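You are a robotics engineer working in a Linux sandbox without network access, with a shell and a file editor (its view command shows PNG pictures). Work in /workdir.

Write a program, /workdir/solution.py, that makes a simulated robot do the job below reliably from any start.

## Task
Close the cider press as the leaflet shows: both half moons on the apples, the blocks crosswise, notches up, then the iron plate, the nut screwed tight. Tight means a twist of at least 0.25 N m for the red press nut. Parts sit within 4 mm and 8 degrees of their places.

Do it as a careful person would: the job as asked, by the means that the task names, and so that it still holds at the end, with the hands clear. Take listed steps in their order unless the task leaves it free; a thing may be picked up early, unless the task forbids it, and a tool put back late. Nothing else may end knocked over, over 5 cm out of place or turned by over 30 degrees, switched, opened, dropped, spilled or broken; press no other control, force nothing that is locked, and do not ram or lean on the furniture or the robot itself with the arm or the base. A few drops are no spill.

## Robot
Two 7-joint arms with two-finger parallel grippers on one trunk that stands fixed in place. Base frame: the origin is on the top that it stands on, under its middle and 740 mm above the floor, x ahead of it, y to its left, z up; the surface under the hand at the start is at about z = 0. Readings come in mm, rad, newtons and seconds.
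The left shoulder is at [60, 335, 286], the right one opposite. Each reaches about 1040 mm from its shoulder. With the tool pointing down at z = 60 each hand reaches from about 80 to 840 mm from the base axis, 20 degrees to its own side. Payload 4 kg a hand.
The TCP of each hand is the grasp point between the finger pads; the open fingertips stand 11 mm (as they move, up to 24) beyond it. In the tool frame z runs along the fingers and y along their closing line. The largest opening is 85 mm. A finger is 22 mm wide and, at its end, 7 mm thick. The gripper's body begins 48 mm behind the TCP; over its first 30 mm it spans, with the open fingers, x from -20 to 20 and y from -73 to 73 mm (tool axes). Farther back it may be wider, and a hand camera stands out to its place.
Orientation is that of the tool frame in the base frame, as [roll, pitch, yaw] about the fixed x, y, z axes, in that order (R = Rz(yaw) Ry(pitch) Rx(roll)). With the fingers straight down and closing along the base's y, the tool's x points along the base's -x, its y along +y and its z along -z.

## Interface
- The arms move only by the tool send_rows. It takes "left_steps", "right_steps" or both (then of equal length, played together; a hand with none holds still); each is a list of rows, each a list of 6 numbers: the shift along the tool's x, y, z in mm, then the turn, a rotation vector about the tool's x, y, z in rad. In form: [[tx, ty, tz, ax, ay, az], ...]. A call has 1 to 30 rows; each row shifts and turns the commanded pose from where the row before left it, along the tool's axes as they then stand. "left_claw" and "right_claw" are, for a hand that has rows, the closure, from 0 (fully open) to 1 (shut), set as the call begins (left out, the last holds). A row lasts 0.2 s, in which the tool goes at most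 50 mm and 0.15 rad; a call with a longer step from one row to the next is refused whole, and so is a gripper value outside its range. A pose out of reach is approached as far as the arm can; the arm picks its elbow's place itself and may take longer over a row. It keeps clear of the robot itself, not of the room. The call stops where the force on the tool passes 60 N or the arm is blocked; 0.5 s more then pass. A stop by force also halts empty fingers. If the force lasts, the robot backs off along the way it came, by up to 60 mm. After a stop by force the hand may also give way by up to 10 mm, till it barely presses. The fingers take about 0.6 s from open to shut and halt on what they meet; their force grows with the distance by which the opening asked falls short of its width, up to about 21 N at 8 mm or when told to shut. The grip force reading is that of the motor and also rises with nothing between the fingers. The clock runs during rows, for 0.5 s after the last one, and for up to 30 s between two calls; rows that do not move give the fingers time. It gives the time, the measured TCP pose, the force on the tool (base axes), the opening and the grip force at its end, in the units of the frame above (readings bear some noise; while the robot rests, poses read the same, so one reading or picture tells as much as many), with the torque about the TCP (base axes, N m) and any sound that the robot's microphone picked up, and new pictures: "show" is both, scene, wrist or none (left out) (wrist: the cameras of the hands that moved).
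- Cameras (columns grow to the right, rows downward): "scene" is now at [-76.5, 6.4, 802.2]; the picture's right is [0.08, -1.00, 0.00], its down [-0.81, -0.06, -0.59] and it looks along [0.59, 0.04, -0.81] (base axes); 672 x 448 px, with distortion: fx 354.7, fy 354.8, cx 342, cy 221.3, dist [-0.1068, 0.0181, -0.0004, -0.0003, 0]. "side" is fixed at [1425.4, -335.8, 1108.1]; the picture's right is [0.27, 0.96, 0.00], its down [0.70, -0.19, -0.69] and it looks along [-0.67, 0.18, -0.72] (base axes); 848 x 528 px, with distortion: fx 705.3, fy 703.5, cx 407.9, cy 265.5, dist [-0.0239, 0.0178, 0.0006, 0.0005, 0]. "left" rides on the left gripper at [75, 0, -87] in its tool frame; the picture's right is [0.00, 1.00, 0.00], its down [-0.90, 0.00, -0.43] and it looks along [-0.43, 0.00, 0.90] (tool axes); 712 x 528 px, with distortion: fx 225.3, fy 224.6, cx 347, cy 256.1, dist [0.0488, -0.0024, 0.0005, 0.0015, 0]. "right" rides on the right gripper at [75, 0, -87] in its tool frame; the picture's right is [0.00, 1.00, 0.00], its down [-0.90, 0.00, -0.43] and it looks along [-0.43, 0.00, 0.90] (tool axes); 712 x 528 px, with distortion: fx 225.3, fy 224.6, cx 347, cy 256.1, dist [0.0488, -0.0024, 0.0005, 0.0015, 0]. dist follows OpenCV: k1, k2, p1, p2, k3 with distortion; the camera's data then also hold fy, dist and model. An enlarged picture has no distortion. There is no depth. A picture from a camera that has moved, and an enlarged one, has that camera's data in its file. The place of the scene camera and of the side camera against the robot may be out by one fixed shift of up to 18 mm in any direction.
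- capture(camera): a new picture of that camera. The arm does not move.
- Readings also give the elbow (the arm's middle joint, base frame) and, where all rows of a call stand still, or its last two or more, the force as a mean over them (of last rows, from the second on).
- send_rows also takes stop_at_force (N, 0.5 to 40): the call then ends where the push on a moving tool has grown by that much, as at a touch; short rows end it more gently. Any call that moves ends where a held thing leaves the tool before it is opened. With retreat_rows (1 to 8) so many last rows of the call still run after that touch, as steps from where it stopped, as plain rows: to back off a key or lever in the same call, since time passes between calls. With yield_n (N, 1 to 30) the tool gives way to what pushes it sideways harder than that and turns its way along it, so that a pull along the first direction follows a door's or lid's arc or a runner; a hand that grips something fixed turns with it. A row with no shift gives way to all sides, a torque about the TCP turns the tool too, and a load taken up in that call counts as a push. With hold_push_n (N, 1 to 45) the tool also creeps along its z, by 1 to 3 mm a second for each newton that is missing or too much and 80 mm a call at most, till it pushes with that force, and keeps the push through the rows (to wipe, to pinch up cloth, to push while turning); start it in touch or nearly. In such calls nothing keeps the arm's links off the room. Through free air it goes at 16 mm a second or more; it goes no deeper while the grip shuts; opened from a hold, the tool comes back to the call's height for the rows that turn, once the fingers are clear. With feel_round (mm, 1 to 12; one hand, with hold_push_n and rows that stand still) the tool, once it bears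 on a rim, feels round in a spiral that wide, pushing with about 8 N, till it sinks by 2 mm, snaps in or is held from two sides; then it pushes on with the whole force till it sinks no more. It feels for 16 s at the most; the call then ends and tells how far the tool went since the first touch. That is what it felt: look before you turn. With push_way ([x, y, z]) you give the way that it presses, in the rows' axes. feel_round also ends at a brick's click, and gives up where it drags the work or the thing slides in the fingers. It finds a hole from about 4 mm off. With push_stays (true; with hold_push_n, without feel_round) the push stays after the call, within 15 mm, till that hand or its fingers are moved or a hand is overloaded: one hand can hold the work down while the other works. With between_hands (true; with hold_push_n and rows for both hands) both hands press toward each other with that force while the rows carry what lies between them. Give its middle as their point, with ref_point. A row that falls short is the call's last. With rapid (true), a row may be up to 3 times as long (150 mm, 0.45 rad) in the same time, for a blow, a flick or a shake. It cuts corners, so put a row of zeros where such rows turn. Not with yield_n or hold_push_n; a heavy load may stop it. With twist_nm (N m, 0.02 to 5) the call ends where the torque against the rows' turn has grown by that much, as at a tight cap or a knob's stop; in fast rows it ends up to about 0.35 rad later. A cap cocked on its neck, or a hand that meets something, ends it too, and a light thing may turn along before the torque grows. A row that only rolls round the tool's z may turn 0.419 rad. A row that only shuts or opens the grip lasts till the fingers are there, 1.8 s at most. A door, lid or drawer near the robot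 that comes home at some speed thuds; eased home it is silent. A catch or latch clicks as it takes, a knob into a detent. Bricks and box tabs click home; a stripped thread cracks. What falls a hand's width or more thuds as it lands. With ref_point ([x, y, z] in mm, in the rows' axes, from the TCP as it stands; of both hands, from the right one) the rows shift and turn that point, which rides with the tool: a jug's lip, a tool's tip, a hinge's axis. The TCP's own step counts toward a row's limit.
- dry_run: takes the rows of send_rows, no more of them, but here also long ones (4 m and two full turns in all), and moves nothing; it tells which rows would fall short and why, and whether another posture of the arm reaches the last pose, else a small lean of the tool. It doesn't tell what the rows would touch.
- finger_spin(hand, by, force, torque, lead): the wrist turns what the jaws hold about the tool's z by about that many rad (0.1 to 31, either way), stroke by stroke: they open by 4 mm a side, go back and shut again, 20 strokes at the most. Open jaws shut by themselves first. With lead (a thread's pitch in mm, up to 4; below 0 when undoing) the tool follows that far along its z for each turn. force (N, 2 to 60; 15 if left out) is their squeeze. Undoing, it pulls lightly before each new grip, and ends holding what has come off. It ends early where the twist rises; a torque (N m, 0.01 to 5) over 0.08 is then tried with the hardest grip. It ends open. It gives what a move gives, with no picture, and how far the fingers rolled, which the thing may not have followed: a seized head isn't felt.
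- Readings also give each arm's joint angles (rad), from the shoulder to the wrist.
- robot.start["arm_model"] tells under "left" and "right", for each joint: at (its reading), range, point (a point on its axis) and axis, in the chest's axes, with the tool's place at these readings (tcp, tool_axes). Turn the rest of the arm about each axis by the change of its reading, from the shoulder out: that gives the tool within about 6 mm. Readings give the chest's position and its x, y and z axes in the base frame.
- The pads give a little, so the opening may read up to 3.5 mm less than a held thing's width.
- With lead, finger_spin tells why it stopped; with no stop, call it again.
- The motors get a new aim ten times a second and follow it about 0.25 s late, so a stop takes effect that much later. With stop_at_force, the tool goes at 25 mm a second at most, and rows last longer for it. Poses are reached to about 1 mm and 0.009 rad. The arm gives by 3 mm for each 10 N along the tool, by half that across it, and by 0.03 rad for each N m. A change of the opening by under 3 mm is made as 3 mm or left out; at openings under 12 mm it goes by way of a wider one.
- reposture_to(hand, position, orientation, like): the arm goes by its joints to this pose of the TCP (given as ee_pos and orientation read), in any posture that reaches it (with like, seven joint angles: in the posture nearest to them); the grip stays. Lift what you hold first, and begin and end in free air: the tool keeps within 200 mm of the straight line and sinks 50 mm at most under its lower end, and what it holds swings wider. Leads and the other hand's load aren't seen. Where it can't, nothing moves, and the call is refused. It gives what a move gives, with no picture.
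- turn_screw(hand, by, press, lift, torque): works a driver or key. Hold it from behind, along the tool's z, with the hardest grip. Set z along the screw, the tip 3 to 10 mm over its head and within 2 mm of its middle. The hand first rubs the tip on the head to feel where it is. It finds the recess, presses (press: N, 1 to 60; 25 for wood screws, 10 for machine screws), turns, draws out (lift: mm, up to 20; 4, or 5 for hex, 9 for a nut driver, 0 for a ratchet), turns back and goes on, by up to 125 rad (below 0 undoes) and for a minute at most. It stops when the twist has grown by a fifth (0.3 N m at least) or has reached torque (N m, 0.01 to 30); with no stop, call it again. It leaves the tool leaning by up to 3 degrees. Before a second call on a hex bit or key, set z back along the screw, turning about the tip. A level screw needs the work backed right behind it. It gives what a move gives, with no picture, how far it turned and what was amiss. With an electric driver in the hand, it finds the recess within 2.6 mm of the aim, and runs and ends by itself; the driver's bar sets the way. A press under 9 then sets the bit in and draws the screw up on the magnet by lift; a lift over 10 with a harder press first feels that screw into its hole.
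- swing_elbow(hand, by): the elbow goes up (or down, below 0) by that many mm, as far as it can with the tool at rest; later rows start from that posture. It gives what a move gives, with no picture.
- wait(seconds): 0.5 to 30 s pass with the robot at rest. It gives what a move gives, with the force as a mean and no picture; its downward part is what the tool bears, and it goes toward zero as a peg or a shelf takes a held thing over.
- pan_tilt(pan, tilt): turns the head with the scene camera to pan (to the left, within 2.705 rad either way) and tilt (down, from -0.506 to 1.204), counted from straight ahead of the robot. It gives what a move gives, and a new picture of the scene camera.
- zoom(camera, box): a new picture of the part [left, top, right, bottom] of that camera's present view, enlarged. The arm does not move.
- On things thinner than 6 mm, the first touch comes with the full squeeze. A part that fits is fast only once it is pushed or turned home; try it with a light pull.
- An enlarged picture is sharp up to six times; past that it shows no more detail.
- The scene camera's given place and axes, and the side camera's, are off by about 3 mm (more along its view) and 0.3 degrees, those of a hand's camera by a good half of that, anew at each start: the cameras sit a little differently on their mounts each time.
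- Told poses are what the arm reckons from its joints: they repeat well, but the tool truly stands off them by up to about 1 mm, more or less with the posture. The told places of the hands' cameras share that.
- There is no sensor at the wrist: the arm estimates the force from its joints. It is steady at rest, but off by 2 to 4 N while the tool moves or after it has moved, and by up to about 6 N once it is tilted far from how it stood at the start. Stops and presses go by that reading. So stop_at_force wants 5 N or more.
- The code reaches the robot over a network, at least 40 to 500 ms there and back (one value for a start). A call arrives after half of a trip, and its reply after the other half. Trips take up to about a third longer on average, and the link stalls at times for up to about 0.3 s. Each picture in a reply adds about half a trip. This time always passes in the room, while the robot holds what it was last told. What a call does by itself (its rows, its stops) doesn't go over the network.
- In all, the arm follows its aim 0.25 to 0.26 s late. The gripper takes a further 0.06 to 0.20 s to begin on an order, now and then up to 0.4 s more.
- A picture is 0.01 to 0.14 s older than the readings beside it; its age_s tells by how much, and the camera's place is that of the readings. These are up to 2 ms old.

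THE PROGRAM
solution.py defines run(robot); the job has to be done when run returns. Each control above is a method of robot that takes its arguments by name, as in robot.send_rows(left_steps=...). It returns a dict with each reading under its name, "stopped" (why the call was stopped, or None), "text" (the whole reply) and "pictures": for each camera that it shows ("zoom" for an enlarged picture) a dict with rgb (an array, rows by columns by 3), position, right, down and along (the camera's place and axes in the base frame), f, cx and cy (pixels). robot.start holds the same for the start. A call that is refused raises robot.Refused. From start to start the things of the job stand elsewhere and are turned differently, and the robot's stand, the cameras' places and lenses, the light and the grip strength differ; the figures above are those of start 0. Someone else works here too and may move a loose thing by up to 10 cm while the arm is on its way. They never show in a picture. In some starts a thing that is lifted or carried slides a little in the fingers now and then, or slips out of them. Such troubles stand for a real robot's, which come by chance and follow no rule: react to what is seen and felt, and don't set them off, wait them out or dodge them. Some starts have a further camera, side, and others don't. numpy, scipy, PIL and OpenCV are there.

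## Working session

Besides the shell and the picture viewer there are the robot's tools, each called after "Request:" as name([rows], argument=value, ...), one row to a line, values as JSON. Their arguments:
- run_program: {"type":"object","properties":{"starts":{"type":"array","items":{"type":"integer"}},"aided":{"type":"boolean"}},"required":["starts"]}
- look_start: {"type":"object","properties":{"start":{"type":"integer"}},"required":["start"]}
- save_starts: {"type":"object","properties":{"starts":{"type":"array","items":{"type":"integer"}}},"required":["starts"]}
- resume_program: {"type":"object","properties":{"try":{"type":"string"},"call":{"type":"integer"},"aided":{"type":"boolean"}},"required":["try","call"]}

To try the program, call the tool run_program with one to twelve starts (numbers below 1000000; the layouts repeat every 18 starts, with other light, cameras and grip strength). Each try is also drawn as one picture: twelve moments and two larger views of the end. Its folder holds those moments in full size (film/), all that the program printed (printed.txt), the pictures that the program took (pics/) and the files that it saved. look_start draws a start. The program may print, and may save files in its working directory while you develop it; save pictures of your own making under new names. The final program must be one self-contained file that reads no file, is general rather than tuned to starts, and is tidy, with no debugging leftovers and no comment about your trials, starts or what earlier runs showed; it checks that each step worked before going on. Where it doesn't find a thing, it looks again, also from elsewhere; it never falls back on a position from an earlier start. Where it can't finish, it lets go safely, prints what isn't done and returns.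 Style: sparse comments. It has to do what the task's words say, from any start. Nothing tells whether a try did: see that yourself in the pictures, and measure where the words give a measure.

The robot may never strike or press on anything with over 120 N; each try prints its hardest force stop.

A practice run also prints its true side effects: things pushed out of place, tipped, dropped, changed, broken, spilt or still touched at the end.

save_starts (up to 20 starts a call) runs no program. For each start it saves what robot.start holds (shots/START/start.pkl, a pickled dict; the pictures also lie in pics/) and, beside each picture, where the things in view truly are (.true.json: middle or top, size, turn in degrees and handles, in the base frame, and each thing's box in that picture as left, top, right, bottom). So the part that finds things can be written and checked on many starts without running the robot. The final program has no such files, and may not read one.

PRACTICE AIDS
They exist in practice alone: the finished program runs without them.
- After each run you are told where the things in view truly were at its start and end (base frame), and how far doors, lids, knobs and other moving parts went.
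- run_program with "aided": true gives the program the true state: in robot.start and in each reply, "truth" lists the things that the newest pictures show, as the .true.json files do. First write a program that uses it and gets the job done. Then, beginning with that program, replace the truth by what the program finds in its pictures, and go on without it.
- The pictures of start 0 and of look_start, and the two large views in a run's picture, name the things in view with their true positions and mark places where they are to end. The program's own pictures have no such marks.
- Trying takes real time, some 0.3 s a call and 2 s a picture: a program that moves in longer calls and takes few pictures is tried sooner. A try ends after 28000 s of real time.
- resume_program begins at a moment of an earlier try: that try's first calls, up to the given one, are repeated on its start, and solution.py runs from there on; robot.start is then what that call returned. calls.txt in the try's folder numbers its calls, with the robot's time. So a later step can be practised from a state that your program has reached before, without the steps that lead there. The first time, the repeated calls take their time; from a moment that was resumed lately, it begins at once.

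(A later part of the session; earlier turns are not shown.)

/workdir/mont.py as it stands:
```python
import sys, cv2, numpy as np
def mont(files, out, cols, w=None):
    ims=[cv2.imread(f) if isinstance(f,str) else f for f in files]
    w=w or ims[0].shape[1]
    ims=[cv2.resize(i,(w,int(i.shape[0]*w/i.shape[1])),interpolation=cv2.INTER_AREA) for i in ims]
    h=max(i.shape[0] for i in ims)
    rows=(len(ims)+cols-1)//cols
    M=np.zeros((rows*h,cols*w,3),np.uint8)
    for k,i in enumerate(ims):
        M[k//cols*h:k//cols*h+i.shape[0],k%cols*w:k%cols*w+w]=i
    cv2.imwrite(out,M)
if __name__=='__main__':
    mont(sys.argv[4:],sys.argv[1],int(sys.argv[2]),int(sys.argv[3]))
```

```bash
cd /workdir && cat src/h_job.py
```

```text
# ---------------------------------------------------------------- the job

class Job(Bench):
    """The handling of the parts."""

    TWIST = 0.5

    def __init__(self, robot):
        super().__init__(robot)
        self.tight = False

    def inspect_hold(self, arm, view):
        """Take the grip to be as the picture shows it."""
        part, tool, grip = self.held, arm.tool, arm.grip
        pads = tool @ shift(z=fingertip(grip.width) - 6)
        seen = Fit(part.where)
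        for swings, slides in (((0,), (0,)), (range(-16, 17, 8), (-6, 0, 6)), (range(-72, 73, 12), (-8, 0, 8))):
            if seen.share < 0.48 and arm.holds(grip):
                starts = (pads @ shift(x, 0, z) @ turn("y", swing) @ inv(pads) @ tool @ inv(grip.tool)
                          for swing in swings for x in slides for z in slides)
                seen = surest([seen, *(fit(part.shape, start, [view], (4, 1.5, 4, 2, 6, 2), (3.5, 2.5, 1.5, 1),
                                           self.bodies(part), tool[:3, :3]) for start in starts)])
        log('  hold', seen.share, inv(tool) @ seen.where @ grip.tool, 'gap', arm.gap); shot(view, [(part.shape, seen.where)], 'hold')
        if seen.share < 0.35:
            raise Trouble(f"the {part.kind} does not sit in the fingers as expected")
        part.where = seen.where
        arm.grip = Grip(part.kind, inv(seen.where) @ tool, grip.width)

    def look_at_hold(self, arm):
        self.inspect_hold(arm, arm.picture(apply(arm.tool @ inv(arm.grip.tool), self.held.shape.middle), 80))

    def take(self, plan):
        arm, part, grip = plan.arm, plan.part, plan.grip
        self.use(arm)
        arm.travel(part.where @ grip.tool @ shift(z=-BACK), self.room(), plan.opening)
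        for back in (BACK, NEAR):
            self.locate(arm, part)
            cost, opening = self.planner().taking(arm, part, part.where, grip)
            if not np.isfinite(cost):
                raise Changed
            tool = part.where @ grip.tool
            if arm.straight(tool @ shift(z=-back), gap=opening) or arm.settle(tool @ shift(z=-NEAR)):
                raise Trouble("the hand met something on its way")
        stopped = arm.straight(tool, 5, stop_at_force=10)
        log('  at', stopped, inv(tool) @ arm.tool, arm.read('contact_force'))
        if not stopped:
            arm.set_gap(0)
        log('  shut', arm.gap, arm.read('grip_force'), arm.read('contact_force'))
        if stopped or not arm.holds(grip):
            arm.set_gap(opening)
            arm.straight(arm.tool @ shift(z=-BACK))
            raise Trouble(f"the fingers did not get the {part.kind}")
        arm.grip, self.held = grip, part
        self.lift(arm)
        self.look_at_hold(arm)

    def threaded(self, arm):
        """Whether the held part is on the spindle or right over it."""
        where = arm.tool @ inv(arm.grip.tool)
        return self.held.kind in ("plate", "nut") and np.hypot(*(where - self.press)[:2, 3]) < 12

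    def lift(self, arm):
        """Raise the held part, off the spindle if it is on it."""
        if self.threaded(arm):
            rise = max(SPINDLE_TOP + 14 - (arm.tool @ inv(arm.grip.tool))[2, 3], 0)
            stopped = arm.straight(shift(z=rise) @ arm.tool, 10, stop_at_force=20)
        else:
            stopped = arm.straight(shift(z=40) @ arm.tool, 10)
        if stopped:
            raise Trouble(f"the {self.held.kind} did not come up")

    def lower(self, arm, target, high):
        """From the pose `high` of the held part, ease it down onto the target and let go."""
        part = self.held
        cost, drop = self.planner().leaving(arm, part, target, arm.grip)
        if not np.isfinite(cost):
            raise Trouble(f"the {part.kind} has slid too far in the fingers")
        goal = shift(z=drop) @ target @ arm.grip.tool
        stopped = arm.settle(high @ arm.grip.tool)
        for height in (7, 0):
            stopped = stopped or arm.straight(shift(z=height) @ goal, 4, stop_at_force=8)
        log('  down', drop, stopped, inv(goal) @ arm.tool, arm.read('contact_force'))
        if not arm.holds(arm.grip):
            raise Trouble(f"the {part.kind} slipped out")
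        if stopped and arm.tool[2, 3] > goal[2, 3] + (8 if self.threaded(arm) else 3):
            arm.straight(high @ arm.grip.tool)
            raise Trouble(f"the {part.kind} met something on its way down")
        self.let_go(arm)
        part.where = target

    def let_go(self, arm):
        arm.set_gap(arm.grip.width + 8)
        arm.grip = self.held = None
        back = arm.tool @ shift(z=-25)
        clear = shift(z=45) @ back
        arm.play(between(arm.tool, back, 8, 0.1) + between(back, clear, 15, 0.1) + [clear])

    def lay_down(self, arm, target):
        high = shift(z=35) @ target
        arm.travel(high @ arm.grip.tool, self.room())
        with contextlib.suppress(Trouble):
            self.look_at_hold(arm)
        self.lower(arm, target, high)

    def fitted(self, seat):
        """A block's seat in the base frame, moved to where the parts under it leave room."""
        seat = self.press @ seat
        below = self.stack[2 * (len(self.stack) // 2 - 1):][:2]
        marks = [apply(inv(seat) @ p.where, [(x, 30 * (p.kind == "moon"), 0) for x in (-26, 26)]) for p in below]
        a, b = (m[np.abs(m[:, 1]).argmin()] for m in marks)
        for mark in (a, b):
            mark[1] -= np.clip(mark[1], -0.6, 0.6)
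        slope = (b[1] - a[1]) / (b[0] - a[0])
        return seat @ shift(y=a[1] - slope * a[0]) @ turn("z", np.degrees(slope))

    def set_on_press(self, arm, seat):
        """Put the held part on a seat, which is given in the frame of the press."""
        part = self.held

        def poses():
            target = self.fitted(seat) if part.kind == "block" else self.press @ seat
            top = shift(z=SPINDLE_TOP + 14 - apply(target, part.shape.skin)[:, 2].min()) @ target
            if part.kind in ("plate", "nut"):
                return target, top, [top]
            high = shift(z=32) @ target
            outward = shift(*10 * unit((apply(target, part.shape.middle) - self.press[:3, 3]) * (1, 1, 0)))
            return target, high, [outward @ top, outward @ high]

        for k in range(len(poses()[2])):
            station = poses()[2][k]
            arm.travel(station @ arm.grip.tool, self.room())
            view = arm.picture([apply(station, part.shape.middle), apply(self.press, RIM * UP)], 85)
            self.inspect_hold(arm, view)
            self.anchor(view)
        self.lower(arm, *poses()[:2])

    def confirm(self, arm, part):
        """Measure the part just put on the press; it joins the stack if it lies on its seat."""
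        view = arm.picture([part.middle, apply(self.press, RIM * UP)], 85)
        self.anchor(view)
        seen = fit_seated(part, view, self.bodies(part))
        if seen.share < 0.42:
            seen = surest([seen, recognise(part.kind, [part.where], [view], self.bodies(part), 3)])
        log('  PLACED', seen.share, inv(part.where) @ seen.where); shot(view, [(part.shape, seen.where), (SHAPES['press'], self.press)], 'placed')
        if seen.share < 0.35:
            self.lost_at = part.middle
            raise Trouble(f"the {part.kind} does not lie where it was put")
        part.where = seen.where
        self.admit()
        if part not in self.stack:
            raise Trouble(f"the {part.kind} lies beside its seat")

    def next_transfer(self, kind, seats):
        """The transfer that brings the job on, and whether it ends on a seat."""
        planner = self.planner()
        strays = [p for p in self.loose if self.on_press(p)]
        parts = strays or [p for p in self.loose if p.kind == kind]
        if not parts:
            raise Trouble(f"a {kind} is missing")
        free = [p for p in parts if p.kind == kind and not planner.covered(p)]
        if free and len(strays) < 2:
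            plan = planner.choose(free, [self.press @ seat for seat in seats], self.board)
            if plan is not None:
                return plan
        around = [p for p in self.loose if p not in parts and any(np.linalg.norm(p.middle - q.middle) < 120 for q in parts)]
        for part in sorted(strays or around, key=lambda p: -p.middle[2]):
            for rests in planner.asides(part, self.board) if not planner.covered(part) else ():
                plan = planner.transfer([(part, part.where)], rests)
                if plan is not None:
                    return plan, False
        raise Trouble(f"no grip brings a {kind} to its place")

    def move_part(self, kind, seats):
        """Bring one part nearer to its seat."""
        plan, direct = self.next_transfer(kind, seats)
        seat = inv(self.press) @ plan.target
        log(plan.part.kind.upper(), plan.arm.name, direct, 'cost', plan.cost, 'area', plan.grip.area, plan.part.middle, 'tilt %.0f lean %.0f/%.0f' % (tilt(plan.part.where), off_plumb(plan.part.where @ plan.grip.tool), off_plumb(plan.target @ plan.grip.tool)))
        self.failures.append((plan.arm, plan.part.where @ plan.grip.tool))
        self.take(plan)
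        if direct:
            self.set_on_press(plan.arm, seat)
            self.confirm(plan.arm, plan.part)
        else:
            self.lay_down(plan.arm, plan.target)
        self.failures.pop()

    # -- the nut

    @staticmethod
    def wrench(arm, nut):
        """The strain, the tool pose and the angle of the arm's next stroke on the nut."""
        for head in heading(nut.where) - 28 + np.array([0, 180]):
            tool = shift(*nut.where[:3, 3] + (7 + fingertip(36)) * UP) @ tool_down(head)
            start, strain = arm.posture(tool)
            if start is not None:
                stroke = 90 - np.degrees(start[6] * arm.chain.sign[6])
                if 45 < stroke < 250:
                    return strain, tool, min(stroke, 200)
        return np.inf, None, 0

    def measure_nut(self, arm, nut):
        view = arm.picture(nut.middle, 65)
        seen = surest(fit(nut.shape, nut.where @ turn("z", spin), [view], (2, 2, 2, 1, 1, 8), others=self.bodies(nut))
                      for spin in range(-90, 90, 12))
        log('  nut', seen.share, inv(self.press) @ seen.where)
        if seen.share < 0.35:
            shot(view, [(nut.shape, seen.where)], 'nonut')
            raise Trouble("the nut is not where it was")
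        nut.where = shift(*seen.where[:3, 3]) @ turn("z", heading(seen.where))

    def tighten(self):
        """Screw the nut down, stroke by stroke, until it holds the twist asked."""
        plate, nut = self.stack[-2:]
        arm = min(self.arms, key=lambda a: self.wrench(a, nut)[0] + a.parked + self.planner().doubt(a, self.press))
        self.failures.append((arm, self.press))
        self.use(arm)
        idle = []
        for _ in range(24):
            for measured in (False, True):
                _, tool, stroke = self.wrench(arm, nut)
                if tool is None:
                    raise Trouble("the hand can't be set on the nut")
                if not measured or apart(arm.tool, tool)[1] > 10:
                    arm.travel(shift(z=42) @ tool, self.room(), 52)
                if not measured:
                    self.measure_nut(arm, nut)
            if arm.settle(shift(z=24) @ tool) or arm.straight(tool, 5, stop_at_force=10):
                arm.straight(shift(z=42) @ tool)
                raise Trouble("the fingers did not get round the nut")
            arm.rest()
            idle.append((arm.read("contact_force")[2], arm.read("wrist_torque")[2]))
            arm.set_gap(0)
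            before, (push, twist) = heading(arm.tool), np.mean(idle[-4:], axis=0)
            stopped = arm.roll(stroke, hold_push_n=float(np.clip(6 + push, 2, 12)), twist_nm=self.TWIST)
            play = nut.where[2, 3] - plate.skin[:, 2].max()
            log('  stroke', stroke, stopped, 'play', play, idle[-1], arm.read('wrist_torque'), arm.read('contact_force'), arm.gap, arm.joints)
            tight = bool(stopped) and play < 3.5 and self.holds_twist(arm, twist)
            nut.where = nut.where @ turn("z", heading(arm.tool) - before)
            arm.set_gap(52)
            arm.straight(shift(z=42) @ arm.tool, 11)
            if tight:
                self.measure_nut(arm, nut)
                self.tight = nut.where[2, 3] - plate.skin[:, 2].max() < 2.5
                return
        raise Trouble("the nut does not come tight")

    def holds_twist(self, arm, idle):
        """Turn on by small steps until the twist, read at rest, shows the nut to be tight."""
        twists = []
        for _ in range(20):
            arm.roll(1.5)
            arm.rest()
            twists.append(arm.read("wrist_torque")[2] - idle)
            log('  twist', twists[-1], idle)
            if len(twists) > 1 and np.mean(twists[-2:]) > self.TWIST:
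                return True
        return False

    # -- the whole

    def free_hands(self):
        """Put down what is held; note where a part has slipped out."""
        for arm in (arm for arm in self.arms if arm.grip is not None):
            part, planner = self.held, self.planner()
            for rests in planner.asides(part, self.board) if arm.holds(arm.grip) else ():
                costs = [planner.leaving(arm, part, rest, arm.grip)[0] + off_plumb(rest @ arm.grip.tool) / 20
                         + planner.doubt(arm, rest @ arm.grip.tool) for rest in rests]
                if np.isfinite(min(costs)):
                    rest = rests[np.argmin(costs)]
                    self.failures.append((arm, rest @ arm.grip.tool))
                    self.lay_down(arm, rest)
                    self.failures.pop()
                    break
            else:
                if arm.holds(arm.grip):
                    self.set_down_anyhow(arm)
                else:
                    self.lost_at = arm.tool[:3, 3]
                    log('LOST', part.kind, apply(inv(self.press), self.lost_at))
                    self.loose.remove(part)
                    arm.grip = self.held = None

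    def set_down_anyhow(self, arm):
        """Lower the held part as it is until it touches, over the board if the arm gets there."""
        part = self.held
        for spot in self.planner().spots(part, self.board):
            points = apply(arm.tool, arm.skin())
            way = spot - apply(arm.tool @ inv(arm.grip.tool), part.shape.middle)
            way[2] = spot[2] + 40 - points[:, 2].min()
            with contextlib.suppress(Trouble):
                arm.travel(shift(*way) @ arm.tool, self.room())
                break
        arm.straight(shift(z=-apply(arm.tool, arm.skin())[:, 2].min()) @ arm.tool, 5, stop_at_force=8)
        part.where = arm.tool @ inv(arm.grip.tool)
        self.lost_at = part.middle
        self.let_go(arm)

    def look_round(self):
        if self.press is None:
            for arm in self.arms:
                arm.unwind()
            for arm in self.arms:
                self.park(arm)
        self.find_press()
        self.survey()

    def work(self):
        """Go on until the nut is tight or nothing helps any more."""
        known, best, idle_steps = False, 0, 0
        while not self.tight and idle_steps < 14:
            try:
                self.free_hands()
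                if not known:
                    self.look_round()
                    known = True
                seats = self.open_seats()
                if seats is None:
                    self.tighten()
                else:
                    self.move_part(*seats)
            except Changed:
                log('CHANGED')
                self.admit()
            except (Trouble, self.arms[0].robot.Refused) as trouble:
                log('TROUBLE', trouble)
                print(f"Looking again: {trouble}")
                known = False
            idle_steps = 0 if len(self.stack) > best else idle_steps + 1
            best = max(best, len(self.stack))

    def withdraw(self):
        """Let go of what is held and take the hands away."""
        for arm in sorted(self.arms, key=lambda a: a.parked):
            for _ in range(3):
                with contextlib.suppress(Trouble, arm.robot.Refused):
                    if arm.grip is not None:
                        self.set_down_anyhow(arm)
                    self.park(arm)
                    break
                arm.straight(shift(z=40) @ arm.tool, stop_at_force=15)


def run(robot):
    job = Job(robot)
    log('START', _watch(job))
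    try:
        job.work()
    finally:
        job.withdraw()
    log('END', job.tight, len(job.stack))
    if job.tight:
        print("The press is closed and its nut is tight.")
    else:
        left = [f"{count} {kind}" for kind, count in job.wanted().items() if count]
        print("Not done:", *([f"still to be put on: {', '.join(left)};"] if left else []), "the nut is not tight.")
```

```bash
cd /workdir && cat devlog.py dev.py ed.py none.py; ls tmp | head -80; ls runs | tail -30; cat tmp/x1.py
```

```text
import pickle
np.set_printoptions(precision=2,suppress=True,linewidth=200)
_n=[0]; _clock=[None]
def log(*a):
    out=[]
    for x in a:
        if isinstance(x,np.ndarray) and x.shape==(4,4): out.append('<%.1f %.1f %.1f | %.1f %.1f %.1f>'%(*x[:3,3],*np.degrees(rotvec(x))))
        elif isinstance(x,(float,np.floating)): out.append('%.2f'%x)
        else: out.append(str(x))
    with open('log.txt','a') as f: f.write(('%.0f '%_clock[0]['time_s'] if _clock[0] else '')+' '.join(out)+'\n')
def shot(v,items,tag,keep=True):
    _n[0]+=1; name='s%03d_%s'%(_n[0],tag)
    im=v.rgb[...,::-1].copy()
    for k,(shape,where) in enumerate(items):
        p,t=v.edges(shape,where,[b for b in items if b[1] is not where])
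        for u in v.project(apply(where,p)): cv2.circle(im,(int(u[0]*16),int(u[1]*16)),14,((0,255,0),(255,255,0),(255,0,255))[k%3],-1,cv2.LINE_AA,4)
    cv2.putText(im,name,(5,18),0,.6,(255,255,255),2)
    cv2.imwrite(name+'.jpg',im)
    if keep:
        pickle.dump(dict(jpg=cv2.imencode('.jpg',v.rgb,[1,96])[1],position=v.eye,right=v.camera[:3,0],down=v.camera[:3,1],along=v.camera[:3,2],f=v.focal[0],fy=v.focal[1],cx=v.centre[0],cy=v.centre[1],
          screens=[(getattr(s,'gap',None),w) for s,w in v.screens],items=[([k for k in SHAPES if SHAPES[k] is s][0],w) for s,w in items]),open(name+'.pkl','wb'))
_hs=hand
def hand(gap):
    s=_hs(gap); s.gap=gap; return s
def _watch(job):
    _clock[0]=job.arms[0].readings; return ''
import glob,pickle,json,time,sys,os
for _f in sorted(glob.glob('/workdir/src/[a-y]_*.py')): exec(compile(open(_f).read(),_f,'exec'))
from mont import mont
np.set_printoptions(precision=2,suppress=True,linewidth=170)
def load(d,t): return pickle.load(open(f'/workdir/runs/{d}/{t}.pkl','rb'))
def draw(view,items,im=None,col=(0,255,0)):
    im=view.rgb[...,::-1].copy() if im is None else im
    for shape,where in items:
        p,t=view.edges(shape,where)
        for u in view.project(apply(where,p)): cv2.circle(im,(int(u[0]*16),int(u[1]*16)),14,col,-1,cv2.LINE_AA,4)
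    return im
def desc(m): return f'{m[:3,3]} yaw {heading(m):.1f} tilt {tilt(m):.1f}'
def loadshot(f):
    d=pickle.load(open(f,'rb')); d['rgb']=cv2.imdecode(d['jpg'],1)
    v=View(d,screens=[(hand(g),w) for g,w in d['screens']])
    return v,[(k,w) for k,w in d['items']]
def sub(f,a,b,n=1):
    f='/workdir/src/'+{'a':'a_base','b':'b_shapes','c':'c_vision','d':'d_motion','e':'e_plan','f':'f_find','g':'g_job','h':'h_job'}[f]+'.py'
    s=open(f).read(); assert a in s,(f,a); open(f,'w').write(s.replace(a,b) if n==0 else s.replace(a,b,n))

a.png
b.png
bench.py
c.png
col.py
d1.py
d2.py
d3.py
d4.py
d5.py
e1.py
e2.py
e3.py
f1.py
f2.py
f3.py
h1.py
h2.py
h3.py
m1.py
m2.py
m3.py
o1
o2
p1.py
p2.py
src_019
x1.py
015_start14
015_start3
015_start9
016_start3
017_start0
017_start1
017_start11
017_start2
017_start3
017_start9
018_start9
019_start0
019_start4
019_start5
019_start6
019_start7
019_start8
020_start1
020_start10
020_start11
020_start12
020_start13
020_start14
020_start15
020_start16
020_start17
020_start2
020_start3
020_start9
021_start16
def run(robot):
    job = Job(robot)
    log('START', _watch(job))
    job.look_round()
    arm = job.arms[1]
    log('hand', arm.chain.hand, arm.chain.upper, arm.chain.fore)
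    part = min(job.loose, key=lambda p: np.linalg.norm(p.middle - (772, -181, 24)))
    job.use(arm)
    for skew, x, z in ((12, 0, -3), (24, 0, -1), (24, -38, 0), (32, 0, 1), (12, -38, 2.5)):
        try:
            flat = shift(*part.middle[:2], 24) @ turn('z', heading(part.where))
            options = []
            for end in (0, 180):
                grip = pinch('block', turn('z', end), x, z, 0, 24)
                for sign in (1, -1):
                    tool = flat @ turn('x', sign * skew) @ grip.tool
                    if tool[0, 2] > 0:
                        options.append((arm.posture(tool)[1], sign, grip))
            _, sign, grip = min(options, key=lambda o: o[0])
            arm.travel(flat @ turn('x', sign * skew) @ grip.tool @ shift(z=-BACK), job.room(), 44)
            with contextlib.suppress(Changed):
                job.locate(arm, part)
            flat = shift(*part.middle[:2], 24) @ turn('z', heading(flat) + wrap(heading(part.where) - heading(flat), 180))
            tool = flat @ turn('x', sign * skew) @ grip.tool
            log('low', apply(tool, hand(44).skin)[:, 2].min())
            arm.settle(tool @ shift(z=-NEAR))
            log('at', arm.straight(tool, 5, stop_at_force=10))
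            arm.set_gap(0)
            log('SKEW', skew, x, z, 'gap', arm.gap, arm.read('contact_force'), inv(tool) @ arm.tool)
            arm.straight(shift(z=30) @ arm.tool, 10)
            v = arm.picture(apply(arm.tool @ inv(grip.tool), (0, 0, 0)), 80)
            seen = surest(fit(part.shape, arm.tool @ inv(grip.tool) @ turn('x', r), [v], (4, 3, 4, 6, 6, 3)) for r in range(-30, 31, 10))
            log('  in hand', seen.share, inv(arm.tool @ inv(grip.tool)) @ seen.where, arm.gap); shot(v, [(part.shape, seen.where)], 'skew')
            arm.straight(tool, 5, stop_at_force=8)
            arm.set_gap(44)
            arm.straight(arm.tool @ shift(z=-BACK))
            part.where = flat
        except Trouble as t:
            log('TROUBLE', t)
```

```bash
cd /workdir && ls -t tmp/*.py | head -5; cat $(ls -t tmp/*.py | head -1); ./lg 020_start14 | tail -70
```

```text
tmp/d5.py
tmp/d4.py
tmp/e3.py
tmp/x1.py
tmp/e2.py
from dev import *
ims=[]
for f in ['020_start3/s029','020_start3/s048','020_start13/s029','020_start14/s023']:
    v,items=loadshot('runs/'+f+'_locate.pkl'); k,w=items[0]; s=SHAPES[k]
    axes = np.hstack([w[:3, :3], -w[:3, :3]]).T
    lean = np.cross(axes[axes[:, 2].argmax()], UP)
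    st=swung(s, w, np.r_[0, 0, 0, lean])
    flat = fit(s, st, [v], (3, 3, 3, 0.1, 0.1, 3), (3, 2, 1.5, 1))
    st2=shift(*v.ground(v.project(apply(w,(0,0,12))),36)-apply(w,(0,0,12)))@st
    f2=fit(s, st2, [v], (3, 3, .5, 0.1, 0.1, 3), (2, 1.5, 1))
    print(desc(w),'|',round(flat.share,2),round(flat.evidence),desc(flat.where),'|',round(f2.share,2),round(f2.evidence),desc(f2.where))
    p=v.project(apply(w,s.skin)); lo=np.maximum(p.min(0)-25,0).astype(int); hi=(p.max(0)+25).astype(int)
    for im in (v.rgb[...,::-1],draw(v,[(s,w)]),draw(v,[(s,f2.where)])):
        ims.append(cv2.resize(im[lo[1]:hi[1],lo[0]:hi[0]],(260,620),interpolation=cv2.INTER_AREA))
cv2.imwrite('tmp/a.png',np.vstack([np.hstack(ims[:6]),np.hstack(ims[6:])]))
148   at None <-0.4 -0.5 0.6 | 0.0 0.2 0.1> [3.1 0.2 0.2]
150   shut 24.80 27.8 [3.1 0.  2. ]
153   hold 0.64 <0.5 -0.2 -0.5 | -0.1 0.1 -0.1> gap 24.80
160   hold 0.56 <0.0 -0.1 0.1 | -0.0 -0.0 -0.0> gap 24.80
164   hold 0.60 <-0.2 -0.0 0.1 | -0.1 0.4 -0.2> gap 24.80
172   down 0.50 None <-0.6 -0.2 -0.4 | 0.2 0.1 -0.0> [ 1.4  0.3 -1.6]
177   PLACED 0.56 <-0.1 0.7 -0.0 | 0.3 0.1 -0.2>
177 MOON left True cost 0.93 area 352 [364.03 187.01  26.8 ] tilt 4 lean 4/0
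184   locate 0.59 <-1.0 0.3 -1.7 | 4.1 0.1 0.0> gap -0.3
191   locate 0.63 <0.1 -0.1 0.1 | 0.1 -0.1 0.1> gap -0.1
199   at None <-0.5 -1.0 0.5 | 0.1 0.1 0.0> [ 2.4 -1.2  0.8]
201   shut 24.80 28.1 [ 2.5 -0.7  0.7]
204   hold 0.60 <-0.7 -0.3 -0.2 | -0.4 0.5 -0.1> gap 24.80
215   hold 0.55 <-0.4 0.3 0.2 | 0.5 0.6 0.2> gap 24.80
219   hold 0.55 <0.1 0.1 0.0 | 0.2 0.3 0.1> gap 24.80
227   down 0.50 None <0.6 -0.6 0.1 | -0.0 -0.1 0.2> [ 3.3 -0.5 -0.3]
232   PLACED 0.56 <0.8 -0.7 -0.3 | 0.5 -0.1 0.1>
232 BLOCK left True cost 3.40 area 180 [590.63 -11.55  23.76] tilt 1 lean 1/0
255   locate 0.61 <3.1 2.3 2.3 | -2.4 2.2 0.2> gap -0.4
265   locate 0.58 <0.3 -0.4 -0.9 | -4.2 -0.1 -0.2> gap -2.1
273   at None <-0.3 -0.1 0.2 | 0.1 0.2 -0.1> [ 2.6 -0.6  1.1]
274   shut 24.80 28.1 [ 1.8 -0.9  0.3]
278   hold 0.58 <0.4 -0.6 0.3 | -0.4 -0.5 0.3> gap 24.80
290   hold 0.55 <0.1 -0.1 0.3 | -0.2 0.0 -0.1> gap 24.80
294   hold 0.53 <0.3 0.0 -0.0 | -0.2 -0.9 -0.3> gap 24.80
300   down 4.50 None <0.1 -0.2 0.3 | -0.2 0.0 0.2> [ 1.6 -0.4 -0.8]
305   PLACED 0.58 <0.2 -0.3 1.8 | 12.5 0.1 -0.2>
305 TROUBLE the block lies beside its seat
318 press [ 441.04 -123.02    0.1 ] 0.66 <439.8 -126.7 -0.5 | -0.0 -0.0 9.7>
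381 survey 2 [('p', 0.68, 0), ('b', 0.62, 6), ('b', 0.62, 3), ('b', 0.6, 2), ('b', 0.59, 7), ('b', 0.58, 12), ('b', 0.51, 13), ('n', 0.5, 3)] rest []
381 TROUBLE no grip brings a block to its place
397 press [ 439.82 -126.65    0.  ] 0.68 <439.8 -126.7 -0.7 | -0.0 -0.0 9.6>
460 survey 2 [('p', 0.67, 0), ('b', 0.63, 5), ('b', 0.63, 6), ('b', 0.62, 4), ('b', 0.59, 12), ('b', 0.59, 7), ('b', 0.52, 13), ('n', 0.51, 4)] rest []
460 TROUBLE no grip brings a block to its place
475 press [ 439.83 -126.71    0.  ] 0.67 <440.2 -126.9 -0.7 | -0.0 0.0 9.6>
542 survey 2 [('p', 0.67, 0), ('b', 0.63, 5), ('b', 0.62, 6), ('b', 0.62, 4), ('b', 0.59, 7), ('b', 0.58, 13), ('b', 0.56, 10), ('n', 0.51, 3)] rest [('b', 0.39)]
542 TROUBLE no grip brings a block to its place
556 press [ 440.15 -126.88    0.  ] 0.68 <439.7 -126.2 -0.9 | -0.0 -0.0 9.7>
616 survey 2 [('p', 0.68, 0), ('b', 0.63, 5), ('b', 0.62, 5), ('b', 0.62, 4), ('b', 0.59, 7), ('b', 0.59, 12), ('b', 0.54, 9), ('n', 0.5, 3)] rest []
616 TROUBLE no grip brings a block to its place
632 press [ 439.74 -126.24    0.  ] 0.69 <439.7 -126.5 -0.9 | -0.0 0.0 9.7>
696 survey 2 [('p', 0.68, 0), ('b', 0.64, 5), ('b', 0.62, 4), ('b', 0.62, 6), ('b', 0.59, 7), ('b', 0.57, 12), ('b', 0.55, 9), ('n', 0.51, 4)] rest []
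696 TROUBLE no grip brings a block to its place
712 press [ 439.74 -126.5     0.  ] 0.69 <439.6 -126.7 -0.9 | -0.0 -0.0 9.7>
770     unwound right [ 0.  0.  0. -0.  0.  0.  0.]
782 survey 2 [('p', 0.68, 0), ('b', 0.63, 5), ('b', 0.62, 4), ('b', 0.61, 5), ('b', 0.59, 12), ('b', 0.59, 7), ('b', 0.55, 8), ('n', 0.5, 4)] rest []
782 TROUBLE no grip brings a block to its place
799 press [ 439.59 -126.7     0.  ] 0.68 <439.6 -126.8 -0.7 | -0.0 0.0 9.6>
862 survey 2 [('p', 0.68, 0), ('b', 0.63, 5), ('b', 0.62, 4), ('b', 0.61, 6), ('b', 0.59, 7), ('b', 0.58, 12), ('b', 0.56, 8), ('n', 0.49, 5)] rest [('b', 0.4)]
862 TROUBLE no grip brings a block to its place
878 press [ 439.56 -126.79    0.  ] 0.68 <439.9 -126.6 -0.8 | -0.0 -0.0 9.6>
946 survey 2 [('p', 0.68, 0), ('b', 0.63, 5), ('b', 0.62, 4), ('b', 0.62, 6), ('b', 0.59, 12), ('b', 0.59, 7), ('b', 0.56, 8), ('n', 0.5, 4)] rest []
946 TROUBLE no grip brings a block to its place
963 press [ 439.87 -126.64    0.  ] 0.68 <440.0 -126.7 -0.5 | -0.0 -0.0 9.6>
1018     lagged [3.05 0.45]
1028 survey 2 [('p', 0.68, 0), ('b', 0.63, 5), ('b', 0.62, 4), ('b', 0.61, 5), ('b', 0.59, 7), ('b', 0.59, 12), ('b', 0.54, 8), ('n', 0.5, 4)] rest [('b', 0.4)]
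1028 TROUBLE no grip brings a block to its place
1044 press [ 439.95 -126.65    0.  ] 0.68 <439.9 -126.8 -0.7 | -0.0 -0.0 9.7>
1107 survey 2 [('p', 0.68, 0), ('b', 0.63, 5), ('b', 0.62, 4), ('b', 0.62, 6), ('b', 0.59, 7), ('b', 0.58, 12), ('b', 0.56, 9), ('n', 0.5, 3)] rest []
1107 TROUBLE no grip brings a block to its place
1125 press [ 439.91 -126.78    0.  ] 0.68 <440.0 -126.5 -0.8 | -0.0 -0.0 9.7>
1188 survey 2 [('p', 0.68, 0), ('b', 0.64, 5), ('b', 0.62, 4), ('b', 0.61, 6), ('b', 0.59, 12), ('b', 0.59, 7), ('b', 0.55, 9), ('n', 0.5, 4)] rest []
1188 TROUBLE no grip brings a block to its place
1204 press [ 439.99 -126.49    0.  ] 0.69 <439.8 -126.9 -0.8 | -0.0 -0.0 9.6>
1264 survey 2 [('p', 0.67, 0), ('b', 0.64, 5), ('b', 0.62, 4), ('b', 0.61, 5), ('b', 0.59, 12), ('b', 0.58, 7), ('b', 0.53, 9), ('n', 0.51, 2)] rest []
1264 TROUBLE no grip brings a block to its place
1279 press [ 439.77 -126.86    0.  ] 0.69 <439.6 -126.8 -0.8 | -0.0 -0.0 9.6>
1343 survey 2 [('p', 0.69, 0), ('b', 0.63, 5), ('b', 0.62, 5), ('b', 0.62, 4), ('b', 0.59, 12), ('b', 0.59, 7), ('b', 0.55, 8), ('n', 0.5, 2)] rest []
1343 TROUBLE no grip brings a block to its place
1354 END False 2
```

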